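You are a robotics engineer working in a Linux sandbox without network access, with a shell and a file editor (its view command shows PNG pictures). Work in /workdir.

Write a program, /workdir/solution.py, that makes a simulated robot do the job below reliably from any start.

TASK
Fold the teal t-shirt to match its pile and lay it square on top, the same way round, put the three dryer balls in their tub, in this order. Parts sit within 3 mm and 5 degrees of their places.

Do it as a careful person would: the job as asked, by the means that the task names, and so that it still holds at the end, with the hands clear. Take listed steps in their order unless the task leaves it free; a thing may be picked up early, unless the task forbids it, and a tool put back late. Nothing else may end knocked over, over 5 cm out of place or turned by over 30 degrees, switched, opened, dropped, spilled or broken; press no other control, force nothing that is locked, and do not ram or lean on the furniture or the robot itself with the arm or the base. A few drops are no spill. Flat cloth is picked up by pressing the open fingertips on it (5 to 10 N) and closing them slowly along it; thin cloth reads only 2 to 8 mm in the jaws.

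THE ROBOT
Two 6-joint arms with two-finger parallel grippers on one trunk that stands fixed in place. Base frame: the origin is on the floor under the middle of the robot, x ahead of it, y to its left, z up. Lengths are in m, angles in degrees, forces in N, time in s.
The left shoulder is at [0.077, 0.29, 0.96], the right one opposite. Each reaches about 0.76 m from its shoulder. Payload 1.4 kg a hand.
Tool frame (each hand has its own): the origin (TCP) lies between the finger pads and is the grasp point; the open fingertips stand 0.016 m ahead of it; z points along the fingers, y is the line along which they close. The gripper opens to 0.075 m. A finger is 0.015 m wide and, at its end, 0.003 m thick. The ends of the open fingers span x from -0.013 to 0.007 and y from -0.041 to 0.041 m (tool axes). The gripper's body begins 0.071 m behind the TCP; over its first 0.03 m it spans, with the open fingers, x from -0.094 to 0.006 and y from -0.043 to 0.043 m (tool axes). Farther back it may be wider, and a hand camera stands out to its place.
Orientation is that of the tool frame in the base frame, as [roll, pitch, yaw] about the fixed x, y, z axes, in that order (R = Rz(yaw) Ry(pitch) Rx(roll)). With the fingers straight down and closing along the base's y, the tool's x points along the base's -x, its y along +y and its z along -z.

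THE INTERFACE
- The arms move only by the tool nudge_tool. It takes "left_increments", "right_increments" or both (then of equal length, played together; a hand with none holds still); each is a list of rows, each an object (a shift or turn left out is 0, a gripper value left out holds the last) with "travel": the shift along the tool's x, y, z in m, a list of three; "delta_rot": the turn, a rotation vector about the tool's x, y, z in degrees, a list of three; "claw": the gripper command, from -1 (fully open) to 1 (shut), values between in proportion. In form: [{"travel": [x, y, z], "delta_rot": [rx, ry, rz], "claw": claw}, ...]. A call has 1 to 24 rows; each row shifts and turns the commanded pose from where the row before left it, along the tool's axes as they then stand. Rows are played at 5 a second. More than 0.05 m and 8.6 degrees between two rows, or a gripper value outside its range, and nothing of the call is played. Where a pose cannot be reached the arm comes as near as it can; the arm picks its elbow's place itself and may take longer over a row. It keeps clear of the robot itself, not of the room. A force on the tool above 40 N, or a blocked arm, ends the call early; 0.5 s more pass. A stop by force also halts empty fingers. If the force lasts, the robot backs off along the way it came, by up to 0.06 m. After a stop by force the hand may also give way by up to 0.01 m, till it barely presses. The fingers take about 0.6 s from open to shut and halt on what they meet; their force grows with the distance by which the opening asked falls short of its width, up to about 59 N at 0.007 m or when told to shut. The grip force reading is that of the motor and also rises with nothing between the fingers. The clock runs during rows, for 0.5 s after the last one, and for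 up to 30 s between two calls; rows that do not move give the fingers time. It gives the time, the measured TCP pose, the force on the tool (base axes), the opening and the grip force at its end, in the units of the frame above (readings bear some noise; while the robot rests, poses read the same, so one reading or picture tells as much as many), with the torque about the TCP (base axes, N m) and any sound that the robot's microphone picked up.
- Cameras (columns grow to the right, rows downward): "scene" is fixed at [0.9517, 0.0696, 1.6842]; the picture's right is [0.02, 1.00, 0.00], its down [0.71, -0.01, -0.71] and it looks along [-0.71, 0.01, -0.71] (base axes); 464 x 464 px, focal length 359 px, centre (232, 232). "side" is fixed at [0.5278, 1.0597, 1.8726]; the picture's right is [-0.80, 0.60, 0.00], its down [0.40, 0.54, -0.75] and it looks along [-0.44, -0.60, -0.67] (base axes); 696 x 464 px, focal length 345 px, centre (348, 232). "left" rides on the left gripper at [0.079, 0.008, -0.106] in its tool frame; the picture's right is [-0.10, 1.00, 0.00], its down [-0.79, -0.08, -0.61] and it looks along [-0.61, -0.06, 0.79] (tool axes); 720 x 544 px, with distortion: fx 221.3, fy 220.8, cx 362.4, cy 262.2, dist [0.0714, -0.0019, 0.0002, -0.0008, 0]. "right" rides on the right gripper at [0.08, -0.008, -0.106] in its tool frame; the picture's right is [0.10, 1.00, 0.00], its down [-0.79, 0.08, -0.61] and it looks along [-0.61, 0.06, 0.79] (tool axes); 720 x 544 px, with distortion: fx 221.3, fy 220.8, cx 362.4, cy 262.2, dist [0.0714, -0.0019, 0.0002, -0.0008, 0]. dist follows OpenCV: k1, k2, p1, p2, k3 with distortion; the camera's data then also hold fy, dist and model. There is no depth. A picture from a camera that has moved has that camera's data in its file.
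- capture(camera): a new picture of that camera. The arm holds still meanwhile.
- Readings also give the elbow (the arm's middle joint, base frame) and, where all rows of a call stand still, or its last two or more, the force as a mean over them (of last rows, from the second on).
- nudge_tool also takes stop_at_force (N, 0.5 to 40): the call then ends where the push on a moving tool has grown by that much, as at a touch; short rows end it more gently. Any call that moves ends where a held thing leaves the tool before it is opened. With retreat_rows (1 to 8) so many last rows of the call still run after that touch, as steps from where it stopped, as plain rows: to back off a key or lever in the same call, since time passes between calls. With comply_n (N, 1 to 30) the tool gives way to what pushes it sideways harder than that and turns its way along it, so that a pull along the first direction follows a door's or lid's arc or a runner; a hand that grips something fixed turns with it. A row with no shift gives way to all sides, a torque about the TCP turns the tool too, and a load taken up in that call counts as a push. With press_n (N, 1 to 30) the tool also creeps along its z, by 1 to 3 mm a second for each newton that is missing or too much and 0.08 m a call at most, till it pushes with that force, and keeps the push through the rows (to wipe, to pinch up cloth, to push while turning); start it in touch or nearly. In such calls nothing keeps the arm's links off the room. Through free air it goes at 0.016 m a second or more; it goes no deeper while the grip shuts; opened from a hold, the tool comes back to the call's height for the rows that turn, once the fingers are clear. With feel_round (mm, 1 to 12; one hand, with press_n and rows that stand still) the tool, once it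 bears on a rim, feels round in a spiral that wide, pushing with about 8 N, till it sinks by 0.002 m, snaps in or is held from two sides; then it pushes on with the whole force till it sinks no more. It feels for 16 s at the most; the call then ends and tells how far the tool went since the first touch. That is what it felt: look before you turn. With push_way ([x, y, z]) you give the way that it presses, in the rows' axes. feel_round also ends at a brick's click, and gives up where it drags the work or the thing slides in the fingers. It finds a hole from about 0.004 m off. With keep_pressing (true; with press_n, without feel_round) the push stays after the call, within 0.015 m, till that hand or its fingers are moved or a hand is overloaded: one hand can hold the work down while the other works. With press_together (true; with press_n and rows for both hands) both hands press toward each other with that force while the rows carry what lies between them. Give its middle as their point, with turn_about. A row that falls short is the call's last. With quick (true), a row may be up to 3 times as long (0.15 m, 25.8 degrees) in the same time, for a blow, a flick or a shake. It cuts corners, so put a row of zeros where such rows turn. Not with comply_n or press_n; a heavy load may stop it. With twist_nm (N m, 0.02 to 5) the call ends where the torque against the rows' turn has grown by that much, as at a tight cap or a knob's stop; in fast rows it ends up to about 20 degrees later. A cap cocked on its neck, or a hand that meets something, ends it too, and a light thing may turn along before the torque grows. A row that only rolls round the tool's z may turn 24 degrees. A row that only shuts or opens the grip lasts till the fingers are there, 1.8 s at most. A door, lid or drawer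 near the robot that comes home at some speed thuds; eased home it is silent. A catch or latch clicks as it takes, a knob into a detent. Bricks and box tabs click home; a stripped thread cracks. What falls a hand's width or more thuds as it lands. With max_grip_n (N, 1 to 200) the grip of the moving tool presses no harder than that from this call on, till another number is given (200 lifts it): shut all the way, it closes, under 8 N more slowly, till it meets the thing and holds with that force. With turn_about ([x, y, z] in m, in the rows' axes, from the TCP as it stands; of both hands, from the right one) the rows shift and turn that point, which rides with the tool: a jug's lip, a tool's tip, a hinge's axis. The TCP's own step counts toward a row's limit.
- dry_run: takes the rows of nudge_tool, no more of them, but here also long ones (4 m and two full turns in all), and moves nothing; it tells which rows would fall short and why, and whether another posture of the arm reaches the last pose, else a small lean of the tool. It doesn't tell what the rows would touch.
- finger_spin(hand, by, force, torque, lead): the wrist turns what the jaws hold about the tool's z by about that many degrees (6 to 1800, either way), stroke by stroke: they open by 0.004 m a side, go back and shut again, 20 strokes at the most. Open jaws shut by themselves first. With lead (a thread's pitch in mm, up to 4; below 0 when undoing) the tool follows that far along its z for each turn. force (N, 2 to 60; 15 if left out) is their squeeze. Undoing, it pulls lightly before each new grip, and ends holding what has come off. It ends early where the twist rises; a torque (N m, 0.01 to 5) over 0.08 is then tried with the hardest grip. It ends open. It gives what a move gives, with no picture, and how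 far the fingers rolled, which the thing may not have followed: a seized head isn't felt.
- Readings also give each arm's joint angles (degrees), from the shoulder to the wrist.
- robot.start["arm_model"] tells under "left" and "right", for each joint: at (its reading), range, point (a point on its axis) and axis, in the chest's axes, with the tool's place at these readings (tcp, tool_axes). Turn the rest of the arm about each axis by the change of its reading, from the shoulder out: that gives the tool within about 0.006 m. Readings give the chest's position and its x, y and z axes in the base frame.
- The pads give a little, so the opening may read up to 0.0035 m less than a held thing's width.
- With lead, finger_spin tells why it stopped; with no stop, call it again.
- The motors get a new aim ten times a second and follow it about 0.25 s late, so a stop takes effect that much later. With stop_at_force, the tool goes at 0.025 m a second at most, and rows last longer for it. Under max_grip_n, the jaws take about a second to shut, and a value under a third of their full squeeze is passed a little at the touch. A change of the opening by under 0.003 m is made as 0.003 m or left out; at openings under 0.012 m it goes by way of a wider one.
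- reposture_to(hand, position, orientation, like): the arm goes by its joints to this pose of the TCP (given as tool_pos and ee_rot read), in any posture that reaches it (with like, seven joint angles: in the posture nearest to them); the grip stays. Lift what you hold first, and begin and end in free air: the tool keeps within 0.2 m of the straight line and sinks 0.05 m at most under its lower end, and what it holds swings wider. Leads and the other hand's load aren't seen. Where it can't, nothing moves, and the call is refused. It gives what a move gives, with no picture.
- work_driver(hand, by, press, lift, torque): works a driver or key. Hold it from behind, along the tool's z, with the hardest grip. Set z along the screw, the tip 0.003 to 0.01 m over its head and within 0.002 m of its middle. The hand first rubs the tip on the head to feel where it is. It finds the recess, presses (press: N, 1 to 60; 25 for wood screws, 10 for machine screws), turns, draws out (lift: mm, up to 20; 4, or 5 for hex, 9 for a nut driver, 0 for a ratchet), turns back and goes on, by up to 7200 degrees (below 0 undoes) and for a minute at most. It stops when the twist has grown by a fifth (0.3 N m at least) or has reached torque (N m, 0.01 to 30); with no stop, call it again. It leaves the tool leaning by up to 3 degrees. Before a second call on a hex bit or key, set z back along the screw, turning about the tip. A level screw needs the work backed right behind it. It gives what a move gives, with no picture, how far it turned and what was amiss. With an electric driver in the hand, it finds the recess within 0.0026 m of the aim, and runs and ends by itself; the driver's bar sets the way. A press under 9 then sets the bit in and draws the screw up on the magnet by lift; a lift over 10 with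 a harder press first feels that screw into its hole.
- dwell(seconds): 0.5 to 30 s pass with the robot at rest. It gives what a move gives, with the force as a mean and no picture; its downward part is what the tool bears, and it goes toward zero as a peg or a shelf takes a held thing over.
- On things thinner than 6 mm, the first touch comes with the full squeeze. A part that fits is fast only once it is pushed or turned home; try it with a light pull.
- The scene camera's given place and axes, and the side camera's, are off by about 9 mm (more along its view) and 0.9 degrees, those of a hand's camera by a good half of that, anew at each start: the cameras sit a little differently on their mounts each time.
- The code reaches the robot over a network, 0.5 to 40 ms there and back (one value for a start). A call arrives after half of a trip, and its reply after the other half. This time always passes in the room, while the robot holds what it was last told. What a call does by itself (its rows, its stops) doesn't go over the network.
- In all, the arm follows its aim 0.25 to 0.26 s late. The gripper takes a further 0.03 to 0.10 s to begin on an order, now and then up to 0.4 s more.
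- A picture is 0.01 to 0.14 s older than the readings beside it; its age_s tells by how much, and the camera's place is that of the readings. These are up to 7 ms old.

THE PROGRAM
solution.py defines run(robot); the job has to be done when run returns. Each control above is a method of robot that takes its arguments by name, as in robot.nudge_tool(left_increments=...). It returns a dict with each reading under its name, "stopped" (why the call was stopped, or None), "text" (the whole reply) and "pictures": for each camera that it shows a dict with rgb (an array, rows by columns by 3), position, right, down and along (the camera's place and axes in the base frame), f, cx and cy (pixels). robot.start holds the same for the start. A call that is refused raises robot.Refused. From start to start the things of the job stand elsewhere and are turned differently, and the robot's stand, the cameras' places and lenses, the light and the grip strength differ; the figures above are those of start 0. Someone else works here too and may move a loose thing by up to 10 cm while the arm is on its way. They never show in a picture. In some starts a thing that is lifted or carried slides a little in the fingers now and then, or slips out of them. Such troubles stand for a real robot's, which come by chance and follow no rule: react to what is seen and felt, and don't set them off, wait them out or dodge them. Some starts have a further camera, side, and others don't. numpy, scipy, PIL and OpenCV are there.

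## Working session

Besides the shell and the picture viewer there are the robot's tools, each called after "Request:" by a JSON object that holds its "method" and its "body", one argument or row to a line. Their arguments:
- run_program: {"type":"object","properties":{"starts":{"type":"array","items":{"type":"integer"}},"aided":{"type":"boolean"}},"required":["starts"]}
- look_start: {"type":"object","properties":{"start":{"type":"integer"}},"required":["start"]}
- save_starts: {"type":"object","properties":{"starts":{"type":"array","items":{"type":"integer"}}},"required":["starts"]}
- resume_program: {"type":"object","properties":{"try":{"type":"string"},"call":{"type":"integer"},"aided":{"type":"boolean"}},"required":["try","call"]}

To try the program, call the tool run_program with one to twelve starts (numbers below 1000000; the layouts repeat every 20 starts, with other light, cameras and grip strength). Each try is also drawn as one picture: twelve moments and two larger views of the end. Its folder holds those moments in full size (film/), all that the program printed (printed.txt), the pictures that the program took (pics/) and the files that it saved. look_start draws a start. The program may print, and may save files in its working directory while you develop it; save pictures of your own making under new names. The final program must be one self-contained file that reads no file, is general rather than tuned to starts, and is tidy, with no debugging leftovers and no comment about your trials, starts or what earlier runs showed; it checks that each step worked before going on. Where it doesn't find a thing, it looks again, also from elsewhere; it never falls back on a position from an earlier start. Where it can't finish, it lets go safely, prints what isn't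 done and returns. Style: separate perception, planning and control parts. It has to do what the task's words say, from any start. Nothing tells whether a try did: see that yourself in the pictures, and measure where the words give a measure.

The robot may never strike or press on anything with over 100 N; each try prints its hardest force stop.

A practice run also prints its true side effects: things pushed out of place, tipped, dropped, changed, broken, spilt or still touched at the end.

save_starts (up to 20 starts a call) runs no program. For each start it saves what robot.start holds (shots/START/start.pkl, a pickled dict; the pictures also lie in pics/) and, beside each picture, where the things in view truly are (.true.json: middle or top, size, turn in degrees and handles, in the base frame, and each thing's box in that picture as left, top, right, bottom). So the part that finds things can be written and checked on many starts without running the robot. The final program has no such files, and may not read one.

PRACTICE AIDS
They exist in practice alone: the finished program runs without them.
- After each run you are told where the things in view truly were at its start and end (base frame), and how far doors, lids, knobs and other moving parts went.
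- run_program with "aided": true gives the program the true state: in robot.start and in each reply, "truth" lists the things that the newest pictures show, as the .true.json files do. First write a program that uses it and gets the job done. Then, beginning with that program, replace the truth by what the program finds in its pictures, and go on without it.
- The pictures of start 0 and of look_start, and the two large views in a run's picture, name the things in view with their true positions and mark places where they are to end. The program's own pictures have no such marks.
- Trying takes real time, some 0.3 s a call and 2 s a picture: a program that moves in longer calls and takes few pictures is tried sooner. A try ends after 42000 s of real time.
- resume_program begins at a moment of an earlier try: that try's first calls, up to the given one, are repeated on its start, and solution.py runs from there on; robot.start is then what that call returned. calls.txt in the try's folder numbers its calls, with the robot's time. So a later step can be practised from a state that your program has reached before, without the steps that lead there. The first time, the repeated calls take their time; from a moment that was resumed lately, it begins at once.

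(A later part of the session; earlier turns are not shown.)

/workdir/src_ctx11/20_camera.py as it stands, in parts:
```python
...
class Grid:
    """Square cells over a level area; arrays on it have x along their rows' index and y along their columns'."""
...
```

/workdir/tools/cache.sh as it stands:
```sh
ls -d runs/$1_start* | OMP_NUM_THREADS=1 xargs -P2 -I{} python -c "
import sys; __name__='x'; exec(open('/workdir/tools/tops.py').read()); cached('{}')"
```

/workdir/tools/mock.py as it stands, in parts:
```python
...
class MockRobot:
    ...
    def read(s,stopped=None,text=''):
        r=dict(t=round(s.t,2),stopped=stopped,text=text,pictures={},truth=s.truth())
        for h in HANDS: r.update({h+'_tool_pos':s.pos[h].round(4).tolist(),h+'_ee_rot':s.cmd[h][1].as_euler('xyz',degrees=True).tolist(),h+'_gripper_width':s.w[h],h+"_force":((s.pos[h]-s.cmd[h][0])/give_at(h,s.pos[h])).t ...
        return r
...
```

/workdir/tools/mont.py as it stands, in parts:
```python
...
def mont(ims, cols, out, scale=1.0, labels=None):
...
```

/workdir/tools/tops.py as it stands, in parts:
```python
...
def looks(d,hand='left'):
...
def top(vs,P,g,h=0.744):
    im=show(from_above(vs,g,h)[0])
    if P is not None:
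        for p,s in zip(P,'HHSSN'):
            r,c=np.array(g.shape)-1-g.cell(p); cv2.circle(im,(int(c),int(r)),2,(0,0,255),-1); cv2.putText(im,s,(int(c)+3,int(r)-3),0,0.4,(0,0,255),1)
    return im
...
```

Request:
{"method": "run_program", "body": {
  "starts": [80,81,82,83,84,85,86,87,88,89,90,91],
  "aided": true
}}

```text
start 80: the program ran to its end; ended at 249 s after 273 calls; force stops 0; side effects: wash tee is still touched; picture: runs/020_start80/film.png
truly, at the start (base frame, m): teal t-shirt middle [0.421, 0.2, 0.775], its own corners (two of the hem, then the upper outer ends) [[0.502, 0.195, 0.742], [0.426, 0.177, 0.741], [0.404, 0.298, 0.741], [0.482, 0.127, 0.743]], the middle of its top edge [0.33, 0.253, 0.741], 17% lying open; dryer ball middle [0.55, -0.11, 0.773], turned -90.0 degrees; dryer ball middle [0.535, -0.19, 0.773], turned -50.0 degrees; dryer ball middle [0.47, -0.13, 0.773], turned -10.0 degrees; folded teal t-shirt middle [0.414, -0.381, 0.771], turned -84.0 degrees; folded teal t-shirt middle [0.428, -0.383, 0.75], turned -86.0 degrees
truly, at the end (base frame, m): teal t-shirt middle [0.358, 0.21, 0.755], its own corners (two of the hem, then the upper outer ends) [[0.258, -0.027, 0.742], [0.406, 0.127, 0.762], [0.402, 0.491, 0.798], [0.446, 0.013, 0.752]], the middle of its top edge [0.322, 0.243, 0.767], 37% lying open; dryer ball middle [0.55, -0.11, 0.773], turned -90.0 degrees; dryer ball middle [0.535, -0.19, 0.773], turned -50.0 degrees; dryer ball middle [0.47, -0.13, 0.773], turned -10.0 degrees; folded teal t-shirt middle [0.414, -0.381, 0.771], turned -84.0 degrees; folded teal t-shirt middle [0.428, -0.383, 0.75], turned -86.0 degrees
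truly, parts that move: dehumidifier switch turns from 0 (shut) to 50 (open) degrees: -0 at the start, -0 to -0 on the way, -0 at the end
late
min 113

start 81: the program ran to its end; ended at 258 s after 282 calls; force stops 0; side effects: wash tee is still touched; picture: runs/020_start81/film.png
truly, at the start (base frame, m): teal t-shirt middle [0.42, 0.22, 0.777], its own corners (two of the hem, then the upper outer ends) [[0.408, 0.287, 0.742], [0.438, 0.243, 0.742], [0.427, 0.111, 0.741], [0.357, 0.233, 0.745]], the middle of its top edge [0.414, 0.19, 0.803], 16% lying open; dryer ball middle [0.55, -0.11, 0.773], turned -90.0 degrees; dryer ball middle [0.535, -0.19, 0.773], turned -50.0 degrees; dryer ball middle [0.47, -0.13, 0.773], turned -10.0 degrees; folded teal t-shirt middle [0.391, -0.368, 0.771], turned -91.0 degrees; folded teal t-shirt middle [0.4, -0.377, 0.75], turned -93.0 degrees
truly, at the end (base frame, m): teal t-shirt middle [0.402, -0.372, 0.801], its own corners (two of the hem, then the upper outer ends) [[0.523, -0.341, 0.781], [0.511, -0.398, 0.79], [0.446, -0.368, 0.796], [0.434, -0.367, 0.8]], the middle of its top edge [0.511, -0.365, 0.796], 24% lying open; dryer ball middle [0.55, -0.11, 0.773], turned -90.0 degrees; dryer ball middle [0.535, -0.19, 0.773], turned -50.0 degrees; dryer ball middle [0.47, -0.13, 0.773], turned -10.0 degrees; folded teal t-shirt middle [0.391, -0.368, 0.771], turned -91.0 degrees; folded teal t-shirt middle [0.4, -0.377, 0.75], turned -93.0 degrees; dryer ball board middle [0.59, -0.15, 0.744], turned -90.0 degrees; ball tub middle [0.675, -0.15, 0.769], turned -90.0 degrees; red shorts middle [0.712, -0.395, 0.773], its own corners (two of the hem, then the upper outer ends)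 [[0.663, -0.384, 0.741], [0.669, -0.502, 0.741], [0.778, -0.514, 0.744], [0.804, -0.366, 0.743]], the middle of its top edge [0.733, -0.471, 0.741], 18% lying open
late
min 113

start 82: the program ran to its end; ended at 274 s after 308 calls; force stops 0; side effects: wash tee is still touched; picture: runs/020_start82/film.png
truly, at the start (base frame, m): teal t-shirt middle [0.42, 0.22, 0.777], its own corners (two of the hem, then the upper outer ends) [[0.408, 0.287, 0.742], [0.438, 0.243, 0.742], [0.427, 0.111, 0.741], [0.357, 0.233, 0.745]], the middle of its top edge [0.414, 0.19, 0.803], 16% lying open; dryer ball middle [0.55, -0.11, 0.773], turned -90.0 degrees; dryer ball middle [0.535, -0.19, 0.773], turned -50.0 degrees; dryer ball middle [0.47, -0.13, 0.773], turned -10.0 degrees; folded teal t-shirt middle [0.411, -0.381, 0.771], turned -97.0 degrees; folded teal t-shirt middle [0.42, -0.397, 0.75], turned -100.0 degrees
truly, at the end (base frame, m): teal t-shirt middle [0.428, -0.38, 0.796], its own corners (two of the hem, then the upper outer ends) [[0.525, -0.329, 0.787], [0.517, -0.427, 0.791], [0.465, -0.408, 0.791], [0.48, -0.368, 0.793]], the middle of its top edge [0.539, -0.401, 0.787], 27% lying open; dryer ball middle [0.55, -0.11, 0.773], turned -90.0 degrees; dryer ball middle [0.535, -0.19, 0.773], turned -50.0 degrees; dryer ball middle [0.47, -0.13, 0.773], turned -10.0 degrees; folded teal t-shirt middle [0.411, -0.381, 0.771], turned -97.0 degrees; folded teal t-shirt middle [0.42, -0.397, 0.75], turned -100.0 degrees; dryer ball board middle [0.59, -0.15, 0.744], turned -90.0 degrees; ball tub middle [0.675, -0.15, 0.769], turned -90.0 degrees; red shorts middle [0.712, -0.395, 0.773], its own corners (two of the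 hem, then the upper outer ends) [[0.663, -0.384, 0.741], [0.669, -0.502, 0.741], [0.778, -0.514, 0.744], [0.804, -0.366, 0.743]], the middle of its top edge [0.733, -0.471, 0.741], 18% lying open
late
min 112

start 83: the program ran to its end; ended at 260 s after 288 calls; force stops 0; side effects: wash tee is still touched; picture: runs/020_start83/film.png
truly, at the start (base frame, m): teal t-shirt middle [0.42, 0.22, 0.777], its own corners (two of the hem, then the upper outer ends) [[0.408, 0.287, 0.742], [0.438, 0.243, 0.742], [0.427, 0.111, 0.741], [0.357, 0.233, 0.745]], the middle of its top edge [0.414, 0.19, 0.803], 16% lying open; dryer ball middle [0.55, -0.11, 0.773], turned -90.0 degrees; dryer ball middle [0.535, -0.19, 0.773], turned -50.0 degrees; dryer ball middle [0.47, -0.13, 0.773], turned -10.0 degrees; folded teal t-shirt middle [0.388, -0.371, 0.771], turned -86.0 degrees; folded teal t-shirt middle [0.4, -0.376, 0.75], turned -89.0 degrees; dryer ball board middle [0.59, -0.15, 0.744], turned -90.0 degrees
truly, at the end (base frame, m): teal t-shirt middle [0.522, -0.351, 0.875], its own corners (two of the hem, then the upper outer ends) [[0.538, -0.341, 0.75], [0.53, -0.363, 0.751], [0.498, -0.337, 0.826], [0.537, -0.379, 0.849]], the middle of its top edge [0.521, -0.341, 0.782], 9% lying open; dryer ball middle [0.55, -0.11, 0.773], turned -90.0 degrees; dryer ball middle [0.535, -0.19, 0.773], turned -50.0 degrees; dryer ball middle [0.47, -0.13, 0.773], turned -10.0 degrees; folded teal t-shirt middle [0.388, -0.371, 0.771], turned -86.0 degrees; folded teal t-shirt middle [0.4, -0.376, 0.75], turned -89.0 degrees; dryer ball board middle [0.59, -0.15, 0.744], turned -90.0 degrees; red shorts middle [0.712, -0.395, 0.773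], its own corners (two of the hem, then the upper outer ends) [[0.663, -0.384, 0.741], [0.669, -0.502, 0.741], [0.778, -0.514, 0.744], [0.804, -0.366, 0.743]], the middle of its top edge [0.733, -0.471, 0.741], 18% lying open; ball tub middle [0.675, -0.15, 0.769], turned -90.0 degrees
late
min 113

start 84: the program ran to its end; ended at 278 s after 322 calls; force stops 0; side effects: none; picture: runs/020_start84/film.png
truly, at the start (base frame, m): teal t-shirt middle [0.421, 0.2, 0.775], its own corners (two of the hem, then the upper outer ends) [[0.502, 0.195, 0.742], [0.426, 0.177, 0.741], [0.404, 0.298, 0.741], [0.482, 0.127, 0.743]], the middle of its top edge [0.33, 0.253, 0.741], 17% lying open; dryer ball middle [0.55, -0.11, 0.773], turned -90.0 degrees; dryer ball middle [0.535, -0.19, 0.773], turned -50.0 degrees; dryer ball middle [0.47, -0.13, 0.773], turned -10.0 degrees; folded teal t-shirt middle [0.368, -0.387, 0.771], turned -88.0 degrees; folded teal t-shirt middle [0.378, -0.394, 0.75], turned -91.0 degrees
truly, at the end (base frame, m): teal t-shirt middle [0.463, 0.209, 0.749], its own corners (two of the hem, then the upper outer ends) [[0.688, 0.3, 0.763], [0.672, 0.148, 0.76], [0.309, 0.215, 0.751], [0.342, 0.201, 0.745]], the middle of its top edge [0.238, 0.185, 0.742], 53% lying open; dryer ball middle [0.55, -0.11, 0.773], turned -90.0 degrees; dryer ball middle [0.535, -0.19, 0.773], turned -50.0 degrees; dryer ball middle [0.47, -0.13, 0.773], turned -10.0 degrees; folded teal t-shirt middle [0.368, -0.387, 0.771], turned -88.0 degrees; folded teal t-shirt middle [0.378, -0.394, 0.75], turned -91.0 degrees; ball tub middle [0.675, -0.15, 0.769], turned -90.0 degrees; dryer ball board middle [0.59, -0.15, 0.744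], turned -90.0 degrees
late
min 112

start 85: the program ran to its end; ended at 228 s after 270 calls; force stops 0; side effects: wash tee is still touched; picture: runs/020_start85/film.png
truly, at the start (base frame, m): teal t-shirt middle [0.42, 0.22, 0.777], its own corners (two of the hem, then the upper outer ends) [[0.408, 0.287, 0.742], [0.438, 0.243, 0.742], [0.427, 0.111, 0.741], [0.357, 0.233, 0.745]], the middle of its top edge [0.414, 0.19, 0.803], 16% lying open; dryer ball middle [0.55, -0.11, 0.773], turned -90.0 degrees; dryer ball middle [0.535, -0.19, 0.773], turned -50.0 degrees; dryer ball middle [0.47, -0.13, 0.773], turned -10.0 degrees; folded teal t-shirt middle [0.409, -0.387, 0.771], turned -82.0 degrees; folded teal t-shirt middle [0.423, -0.388, 0.75], turned -84.0 degrees
truly, at the end (base frame, m): teal t-shirt middle [0.19, 0.288, 1.036], its own corners (two of the hem, then the upper outer ends) [[0.187, -0.005, 1.154], [0.176, 0.244, 0.922], [0.173, 0.557, 1.14], [0.167, 0.156, 0.838]], the middle of its top edge [0.195, 0.422, 0.922], 18% lying open; dryer ball middle [0.55, -0.11, 0.773], turned -90.0 degrees; dryer ball middle [0.535, -0.19, 0.773], turned -50.0 degrees; dryer ball middle [0.47, -0.13, 0.773], turned -10.0 degrees
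late
min 113

start 86: the program ran to its end; ended at 257 s after 294 calls; force stops 0; side effects: wash tee is still touched; picture: runs/020_start86/film.png
truly, at the start (base frame, m): teal t-shirt middle [0.421, 0.2, 0.775], its own corners (two of the hem, then the upper outer ends) [[0.502, 0.195, 0.742], [0.426, 0.177, 0.741], [0.404, 0.298, 0.741], [0.482, 0.127, 0.743]], the middle of its top edge [0.33, 0.253, 0.741], 17% lying open; dryer ball middle [0.55, -0.11, 0.773], turned -90.0 degrees; dryer ball middle [0.535, -0.19, 0.773], turned -50.0 degrees; dryer ball middle [0.47, -0.13, 0.773], turned -10.0 degrees; folded teal t-shirt middle [0.411, -0.371, 0.771], turned -91.0 degrees; folded teal t-shirt middle [0.42, -0.381, 0.75], turned -94.0 degrees
truly, at the end (base frame, m): teal t-shirt middle [0.413, 0.2, 0.749], its own corners (two of the hem, then the upper outer ends) [[0.646, 0.264, 0.751], [0.608, 0.226, 0.752], [0.286, 0.235, 0.772], [0.312, 0.138, 0.761]], the middle of its top edge [0.204, 0.18, 0.724], 45% lying open; dryer ball middle [0.55, -0.11, 0.773], turned -90.0 degrees; dryer ball middle [0.535, -0.19, 0.773], turned -50.0 degrees; dryer ball middle [0.47, -0.13, 0.773], turned -10.0 degrees
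late
min 112

start 87: the program ran to its end; ended at 254 s after 289 calls; force stops 0; side effects: wash tee is still touched; picture: runs/020_start87/film.png
truly, at the start (base frame, m): teal t-shirt middle [0.421, 0.2, 0.775], its own corners (two of the hem, then the upper outer ends) [[0.502, 0.195, 0.742], [0.426, 0.177, 0.741], [0.404, 0.298, 0.741], [0.482, 0.127, 0.743]], the middle of its top edge [0.33, 0.253, 0.741], 17% lying open; dryer ball middle [0.55, -0.11, 0.773], turned -90.0 degrees; dryer ball middle [0.535, -0.19, 0.773], turned -50.0 degrees; dryer ball middle [0.47, -0.13, 0.773], turned -10.0 degrees; folded teal t-shirt middle [0.385, -0.386, 0.771], turned -85.0 degrees; folded teal t-shirt middle [0.399, -0.389, 0.75], turned -88.0 degrees
truly, at the end (base frame, m): teal t-shirt middle [0.395, -0.376, 0.797], its own corners (two of the hem, then the upper outer ends) [[0.501, -0.319, 0.798], [0.516, -0.383, 0.78], [0.447, -0.33, 0.801], [0.436, -0.401, 0.801]], the middle of its top edge [0.501, -0.372, 0.803], 24% lying open; dryer ball middle [0.55, -0.11, 0.773], turned -90.0 degrees; dryer ball middle [0.535, -0.19, 0.773], turned -50.0 degrees; dryer ball middle [0.47, -0.13, 0.773], turned -10.0 degrees; folded teal t-shirt middle [0.385, -0.386, 0.771], turned -85.0 degrees; folded teal t-shirt middle [0.399, -0.389, 0.75], turned -88.0 degrees; dryer ball board middle [0.59, -0.15, 0.744], turned -90.0 degrees; ball tub middle [0.675, -0.15, 0.769], turned -90.0 degrees; red shorts middle [0.712, -0.395, 0.773], its own corners (two of the hem, then the upper outer ends) [[0.663, -0.384, 0.741], [0.669, -0.502, 0.741], [0.778, -0.514, 0.744], [0.804, -0.366, 0.743]], the middle of its top edge [0.733,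 -0.471, 0.741], 18% lying open
late
min 112

start 88: the program ran to its end; ended at 265 s after 303 calls; force stops 0; side effects: wash tee is still touched; picture: runs/020_start88/film.png
truly, at the start (base frame, m): teal t-shirt middle [0.421, 0.2, 0.775], its own corners (two of the hem, then the upper outer ends) [[0.502, 0.195, 0.742], [0.426, 0.177, 0.741], [0.404, 0.298, 0.741], [0.482, 0.127, 0.743]], the middle of its top edge [0.33, 0.253, 0.741], 17% lying open; dryer ball middle [0.55, -0.11, 0.773], turned -90.0 degrees; dryer ball middle [0.535, -0.19, 0.773], turned -50.0 degrees; dryer ball middle [0.47, -0.13, 0.773], turned -10.0 degrees; folded teal t-shirt middle [0.372, -0.38, 0.771], turned -90.0 degrees; folded teal t-shirt middle [0.382, -0.388, 0.75], turned -92.0 degrees
truly, at the end (base frame, m): teal t-shirt middle [0.387, -0.39, 0.803], its own corners (two of the hem, then the upper outer ends) [[0.46, -0.355, 0.783], [0.505, -0.419, 0.775], [0.432, -0.399, 0.791], [0.409, -0.37, 0.792]], the middle of its top edge [0.499, -0.401, 0.814], 26% lying open; dryer ball middle [0.55, -0.11, 0.773], turned -90.0 degrees; dryer ball middle [0.535, -0.19, 0.773], turned -50.0 degrees; dryer ball middle [0.47, -0.13, 0.773], turned -10.0 degrees; folded teal t-shirt middle [0.372, -0.38, 0.771], turned -90.0 degrees; folded teal t-shirt middle [0.382, -0.388, 0.75], turned -92.0 degrees; dryer ball board middle [0.59, -0.15, 0.744], turned -90.0 degrees; ball tub middle [0.675, -0.15, 0.769], turned -90.0 degrees; red shorts middle [0.712, -0.395, 0.773], its own corners (two of the hem, then the upper outer ends) [[0.663, -0.384, 0.741], [0.669, -0.502, 0.741], [0.778, -0.514, 0.744], [0.804, -0.366, 0.743]], the middle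 of its top edge [0.733, -0.471, 0.741], 18% lying open
late
min 112

start 89: the program ran to its end; ended at 250 s after 280 calls; force stops 0; side effects: wash tee is still touched; picture: runs/020_start89/film.png
truly, at the start (base frame, m): teal t-shirt middle [0.421, 0.2, 0.775], its own corners (two of the hem, then the upper outer ends) [[0.502, 0.195, 0.742], [0.426, 0.177, 0.741], [0.404, 0.298, 0.741], [0.482, 0.127, 0.743]], the middle of its top edge [0.33, 0.253, 0.741], 17% lying open; dryer ball middle [0.55, -0.11, 0.773], turned -90.0 degrees; dryer ball middle [0.535, -0.19, 0.773], turned -50.0 degrees; dryer ball middle [0.47, -0.13, 0.773], turned -10.0 degrees; folded teal t-shirt middle [0.379, -0.385, 0.771], turned -86.0 degrees; folded teal t-shirt middle [0.392, -0.389, 0.75], turned -88.0 degrees
truly, at the end (base frame, m): teal t-shirt middle [0.395, -0.385, 0.807], its own corners (two of the hem, then the upper outer ends) [[0.521, -0.322, 0.777], [0.525, -0.408, 0.776], [0.405, -0.403, 0.791], [0.388, -0.424, 0.81]], the middle of its top edge [0.468, -0.315, 0.808], 22% lying open; dryer ball middle [0.55, -0.11, 0.773], turned -90.0 degrees; dryer ball middle [0.535, -0.19, 0.773], turned -50.0 degrees; dryer ball middle [0.47, -0.13, 0.773], turned -10.0 degrees; folded teal t-shirt middle [0.373, -0.384, 0.771], turned -89.0 degrees; folded teal t-shirt middle [0.391, -0.39, 0.75], turned -89.0 degrees; dryer ball board middle [0.59, -0.15, 0.744], turned -90.0 degrees; red shorts middle [0.712, -0.395, 0.773], its own corners (two of the hem, then the upper outer ends) [[0.663, -0.384, 0.741], [0.669, -0.502, 0.741], [0.778, -0.514, 0.744], [0.804, -0.366, 0.743]], the middle of its top edge [0.733, -0.471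, 0.741], 18% lying open; ball tub middle [0.675, -0.15, 0.769], turned -90.0 degrees
late
min 114

start 90: the program ran to its end; ended at 256 s after 286 calls; force stops 0; side effects: wash tee is still touched; picture: runs/020_start90/film.png
truly, at the start (base frame, m): teal t-shirt middle [0.42, 0.22, 0.777], its own corners (two of the hem, then the upper outer ends) [[0.408, 0.287, 0.742], [0.438, 0.243, 0.742], [0.427, 0.111, 0.741], [0.357, 0.233, 0.745]], the middle of its top edge [0.414, 0.19, 0.803], 16% lying open; dryer ball middle [0.55, -0.11, 0.773], turned -90.0 degrees; dryer ball middle [0.535, -0.19, 0.773], turned -50.0 degrees; dryer ball middle [0.47, -0.13, 0.773], turned -10.0 degrees; folded teal t-shirt middle [0.413, -0.38, 0.771], turned -95.0 degrees; folded teal t-shirt middle [0.422, -0.393, 0.75], turned -97.0 degrees
truly, at the end (base frame, m): teal t-shirt middle [0.406, 0.171, 0.746], its own corners (two of the hem, then the upper outer ends) [[0.655, 0.299, 0.749], [0.619, 0.048, 0.756], [0.253, 0.019, 0.752], [0.299, 0.167, 0.762]], the middle of its top edge [0.203, 0.185, 0.716], 68% lying open; dryer ball middle [0.55, -0.11, 0.773], turned -90.0 degrees; dryer ball middle [0.535, -0.19, 0.773], turned -50.0 degrees; dryer ball middle [0.47, -0.13, 0.773], turned -10.0 degrees; dryer ball board middle [0.59, -0.15, 0.744], turned -90.0 degrees; ball tub middle [0.675, -0.15, 0.769], turned -90.0 degrees; folded teal t-shirt middle [0.413, -0.38, 0.771], turned -95.0 degrees; folded teal t-shirt middle [0.422, -0.393, 0.75], turned -97.0 degrees
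late
min 112

start 91: the program ran to its end; ended at 263 s after 292 calls; force stops 0; side effects: wash tee is still touched; picture: runs/020_start91/film.png
truly, at the start (base frame, m): teal t-shirt middle [0.421, 0.2, 0.775], its own corners (two of the hem, then the upper outer ends) [[0.502, 0.195, 0.742], [0.426, 0.177, 0.741], [0.404, 0.298, 0.741], [0.482, 0.127, 0.743]], the middle of its top edge [0.33, 0.253, 0.741], 17% lying open; dryer ball middle [0.55, -0.11, 0.773], turned -90.0 degrees; dryer ball middle [0.535, -0.19, 0.773], turned -50.0 degrees; dryer ball middle [0.47, -0.13, 0.773], turned -10.0 degrees; folded teal t-shirt middle [0.427, -0.379, 0.771], turned -91.0 degrees; folded teal t-shirt middle [0.436, -0.388, 0.75], turned -94.0 degrees
truly, at the end (base frame, m): teal t-shirt middle [0.445, 0.235, 0.955], its own corners (two of the hem, then the upper outer ends) [[0.439, 0.264, 0.834], [0.425, 0.205, 0.806], [0.431, 0.238, 0.892], [0.422, 0.249, 0.959]], the middle of its top edge [0.456, 0.242, 0.859], 9% lying open; dryer ball middle [0.55, -0.11, 0.773], turned -90.0 degrees; dryer ball middle [0.535, -0.19, 0.773], turned -50.0 degrees; dryer ball middle [0.47, -0.13, 0.773], turned -10.0 degrees; dryer ball board middle [0.59, -0.15, 0.744], turned -90.0 degrees
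late
min 113
```

```bash
cd /workdir && bash tools/cache.sh 020 2>&1 | tail -3; cat tools/steps.sh; bash tools/steps.sh 020
```

```text
for d in runs/$1_*; do echo -n "${d##*start}: "; grep -E '==|PRINT' $d/notes.txt | sed -E 's/^[0-9]+ t=[0-9]+ //; s/ \(\[\[.*//; s/== //; s/ min /@/; s/\[\{.*//; s/PRINT //; s/starting over: the (shirt )?/SO:/; s/spread_out/sp/; s/open_up/OPEN/; s/fold_//; s/ None//' | tr '\n' ';' | cut -c1-${2:-520}; echo; done
80: OPEN@1;sp@41;sp@53;sp@66;SO:would come to lie front up;OPEN@67;sp@94;sp@107;SO:would come to lie front up;OPEN@108;

81: OPEN@1;sp@29;sp@38;measure@46;sides@46;draw_clear@63;across@73;stack@91;

82: OPEN@1;sp@28;sp@38;measure@49;sides@49;draw_clear@71;across@75;across: the shirt has slipped out of a hand;across@82;stack@97;

83: OPEN@1;sp@30;sp@46;measure@55;sides@56;draw_clear@82;across@86;stack@101;

84: OPEN@1;sp@31;sp@41;measure@50;sp@50;sp@73;measure@85;sides@86;draw_clear@109;

85: OPEN@1;sp@30;SO:does not come open;OPEN@30;sp@50;sp@69;SO:would come to lie front up;OPEN@69;sp@95;SO:does not come open;OPEN@95;

86: OPEN@1;sp@31;sp@42;SO:does not come open;OPEN@42;sp@59;sp@79;measure@95;sides@95;

87: OPEN@1;sp@29;sp@40;measure@49;sides@49;draw_clear@72;across@77;stack@91;

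88: OPEN@1;sp@31;sp@40;measure@51;sides@51;draw_clear@80;across@83;stack@97;

89: OPEN@1;sp@30;sp@41;measure@49;sides@49;draw_clear@69;across@76;stack@94;

90: OPEN@1;sp@30;sp@42;SO:would come to lie front up;OPEN@43;sp@78;sp@91;measure@103;sides@103;

91: OPEN@1;sp@29;sp@40;measure@49;sides@49;draw_clear@79;across@79;stack@100;
```

```bash
cd /workdir && cat tools/seq2.py tools/stacks.py; python tools/seq2.py 020 81 82 83 87 88 89 91
```

```text
"seq2.py NNN starts..: every look from flat to strip, larger"
__name__='x'
exec(open('/workdir/tools/tops.py').read())
ims=[];L=[]; g=Grid((0.17,-0.06),(0.76,0.56),0.0018); N=6
for n in sys.argv[2:]:
    K=[(a,b,P) for a,b,P in looks(f'runs/{sys.argv[1]}_start{n}') if {'measure','fold_sides','fold_sleeves','fold_hem','draw_clear','fold_across'}&set(a.stack)]
    m=max(i for i,k in enumerate(K) if 'measure' in k[0].stack and i+1<len(K) and 'measure' not in K[i+1][0].stack); K=K[m:][:N]
    ims+=[top([a,b],P,g) for a,b,P in K]+[np.zeros((9,9,3),np.uint8)]*(N-len(K)); L+=[n]+['']*(N-1)
mont(ims,N,'view/a.png',1.0,L)
"stacks.py NNN: strip, packet and stack from above"
__name__='x'
exec(open('/workdir/tools/tops.py').read())
import glob
ims=[];L=[]
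def pair(V,step,hand,last=True):
    W=[v for v in V if step in v.stack and v.hand==hand and 'find' in v.stack]
    return (W[-2:] if last else W[:2]) if len(W)>1 else None
def pic(vs,c,h,size=(0.19,0.19),step=0.00125):
    g=Grid(np.array(c)-size,np.array(c)+size,step); im=top(vs,shirt_truth(vs[-1]),g,h); return im,g
for d in sorted(glob.glob(f'runs/{sys.argv[1]}_*')):
    if len(sys.argv)>2 and d.split('start')[1] not in sys.argv[2:]: continue
    V=cached(d); S=pair(V,'check_stack','right'); n=d.split('start')[1]
    if not S: continue
    A=[v for v in V if v.hand=='left' and 'find' in v.stack and v.n<S[0].n]
    P=A[-2:]; T=[v for v in A if 'stack' not in v.stack][-2:]
    ims+=[pic(T,(0.49,0.28),0.746,(0.28,0.19),0.00184)[0],pic(P,(0.43,0.28),0.756)[0]]
    t=[x for x in S[-1].truth if x['name']=='folded teal t-shirt'] or [x for x in load(d)[0]['truth'] if x['name']=='folded teal t-shirt']
    t=max(t,key=lambda x:x['centre'][2]); im,g=pic(S,t['centre'][:2],0.8)
    b=Box(np.array(t['centre'][:2]),way_of(t['yaw']+90),0.244,0.215,0)
    cv2.polylines(im,[np.array([(np.array(g.shape)-1-g.cell(p))[::-1] for p in b.corners()])],True,(0,255,255),1)
    ims.append(im); L+=[n,'','']
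mont(ims,6,'view/a.png',1.0,L)
```

View /workdir/view/a.png

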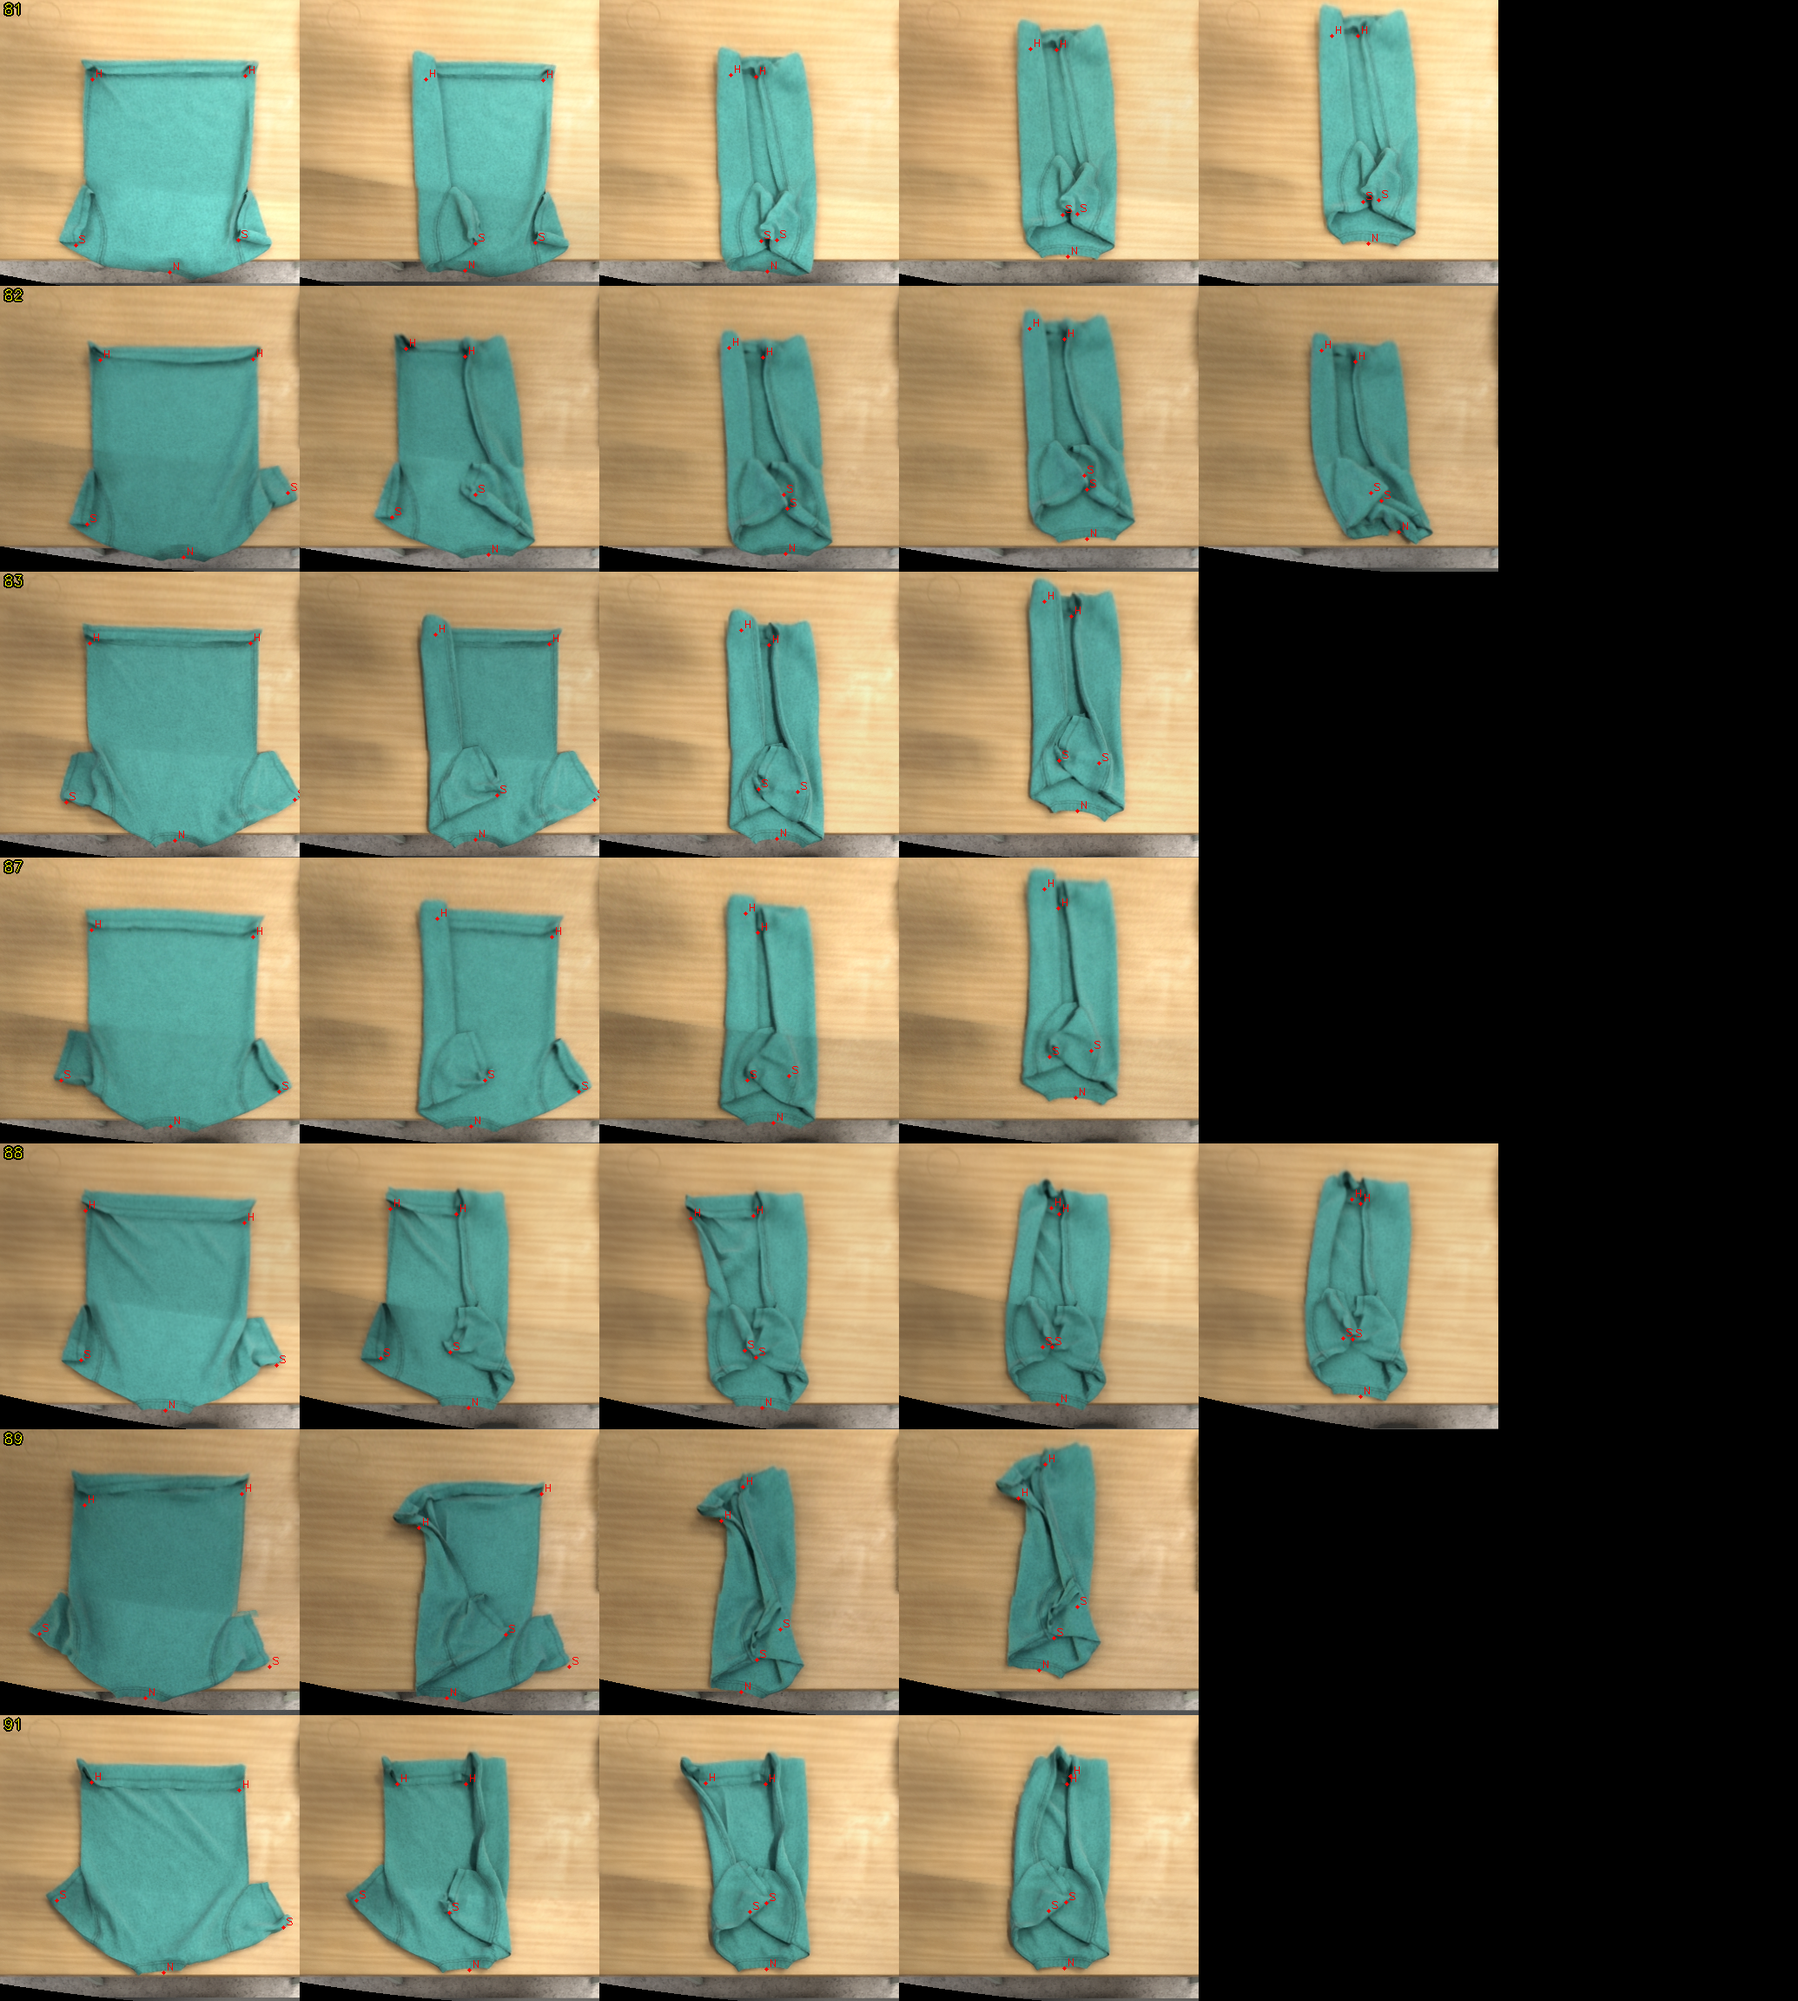

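```bash
cd /workdir && cat tools/fixed.py tools/tops.py | head -60; ls runs/020_start81 runs/020_start81/film; cat > tools/packs.py <<'E'
"packs.py NNN: last strip look and packet look"
__name__='x'
exec(open('/workdir/tools/tops.py').read())
import glob
ims=[];L=[]
for d in sorted(glob.glob(f'runs/{sys.argv[1]}_*')):
    K=looks(d); n=d.split('start')[1]
    for i,(a,b,P) in enumerate(K):
        if 'stack' in a.stack and 'check_stack' not in a.stack:
            c=np.array([0.45,0.21]); g=Grid(c-(0.27,0.19),c+(0.27,0.19),0.00125)
            ims+=[top(K[i-1][:2],K[i-1][2],g,0.746),top([a,b],P,g,0.756)]; L+=[n,'']
mont(ims,6,'view/a.png',1.0,L)
E
python tools/packs.py 020
```

```text
"fixed.py NNN cam count starts..: last fixed-camera shots, cropped round the shirt"
import sys; A=sys.argv[1:]
exec(open('/workdir/tools/offline.py').read())
ims=[];L=[]
for n in A[3:]:
    d=f'runs/{A[0]}_start{n}'; F=iter(sorted([f for f in glob.glob(d+'/pics/*.png') if '/000_' not in f],key=lambda f:int(os.path.basename(f).split('_')[0]))); row=[]; tr=None
    for e in load(d):
        tr=next((t for t in e.get('truth') or [] if t['name']=='teal t-shirt'),tr)
        if e['name']!='capture': continue
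        f=next(F)
        if e['args']['camera']!=A[1] or not({'fold_across','stack'}&set(e['stack']) or 'BallJob' in str(e['stack']) or e['stack'][-3:-1]==['new','<lambda>']): continue
        c=e['cam']; p=(np.array(tr['centre'])-c['position'])@np.array([c['right'],c['down'],c['along']]).T; u=(p[:2]/p[2]*c['f']+(c['cx'],c['cy'])).astype(int); r=int(0.27*c['f']/p[2])
        im=cv2.copyMakeBorder(cv2.imread(f),r,r,r,r,0)[u[1]:u[1]+2*r,u[0]:u[0]+2*r]; row.append((cv2.resize(im,(230,230),interpolation=cv2.INTER_CUBIC),f'{n} {e["n"]}'))
    row=row[-int(A[2]):]; row+=[(np.zeros((230,230,3),np.uint8),'')]*(int(A[2])-len(row))
    ims+=[r[0] for r in row]; L+=[r[1] for r in row]
mont(ims,int(A[2]),'view/a.png',1.0,L)
"tops.py out.png ncols scale [step,step] dir [dir..]: every changed look at the shirt, from above, truth marked"
import sys
exec(open('/workdir/tools/offline.py').read())
STEPS=('open_up','lay_flat','draw_up','measure','fold_sides','spread_out','fold_sides','fold_sleeves','fold_hem','draw_clear','fold_across','stack','check_stack','fetch')
def cached(d):
    c='/tmp/vc/'+d.strip('/').replace('/','_')+'.pkl'; os.makedirs('/tmp/vc',exist_ok=True)
    if not os.path.exists(c): pickle.dump([vars(v) for v in views(d,2)],open(c,'wb'))
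    V=[]
    for s in pickle.load(open(c,'rb')): v=View.__new__(View); vars(v).update(s); V.append(v)
    return V
def shirt_truth(v):
    t=[x for x in (v.truth or []) if x['name']=='teal t-shirt']; return np.array(t[0]['own_corners']+[t[0]['neck']]) if t else None
def looks(d,hand='left'):
    V=cached(d); out=[]; last=None
    W=[v for v in V if 'find' in v.stack and v.hand==hand]; i=0
    while i+1<len(W):
        a,b=W[i],W[i+1]
        if b.n-a.n>3: i+=1; continue
        i+=2; P=shirt_truth(b)
        if P is not None and last is not None and abs(P-last).max()<0.004: continue
        last=P; out.append((a,b,P))
    return out
def top(vs,P,g,h=0.744):
    im=show(from_above(vs,g,h)[0])
    if P is not None:
        for p,s in zip(P,'HHSSN'):
            r,c=np.array(g.shape)-1-g.cell(p); cv2.circle(im,(int(c),int(r)),2,(0,0,255),-1); cv2.putText(im,s,(int(c)+3,int(r)-3),0,0.4,(0,0,255),1)
    return im
if __name__=='__main__':
    g=Grid((0.14,-0.12),(0.74,0.62),0.002); ims=[]; L=[]; A=sys.argv[4:]; want=None
    if not os.path.isdir(A[0]): want=A.pop(0).split(',')
    for d in A:
        for a,b,P in looks(d)[1:]:
            st=[s for s in a.stack if s in STEPS][-1:] or ['?']
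            if want and st[0] not in want: continue
            ims.append(top([a,b],P,g)); L.append(f"{d.split('start')[1]} n{a.n} {st[0]}")
    mont(ims,int(sys.argv[2]),sys.argv[1],float(sys.argv[3]),L)
runs/020_start81:
calls.txt
film
film.png
log.pkl
notes.txt
pics
printed.txt
solution.py

runs/020_start81/film:
00_0s.png
01_24s.png
02_47s.png
03_65s.png
04_82s.png
05_94s.png
06_111s.png
07_138s.png
08_161s.png
09_197s.png
10_226s.png
11_258s.png
```

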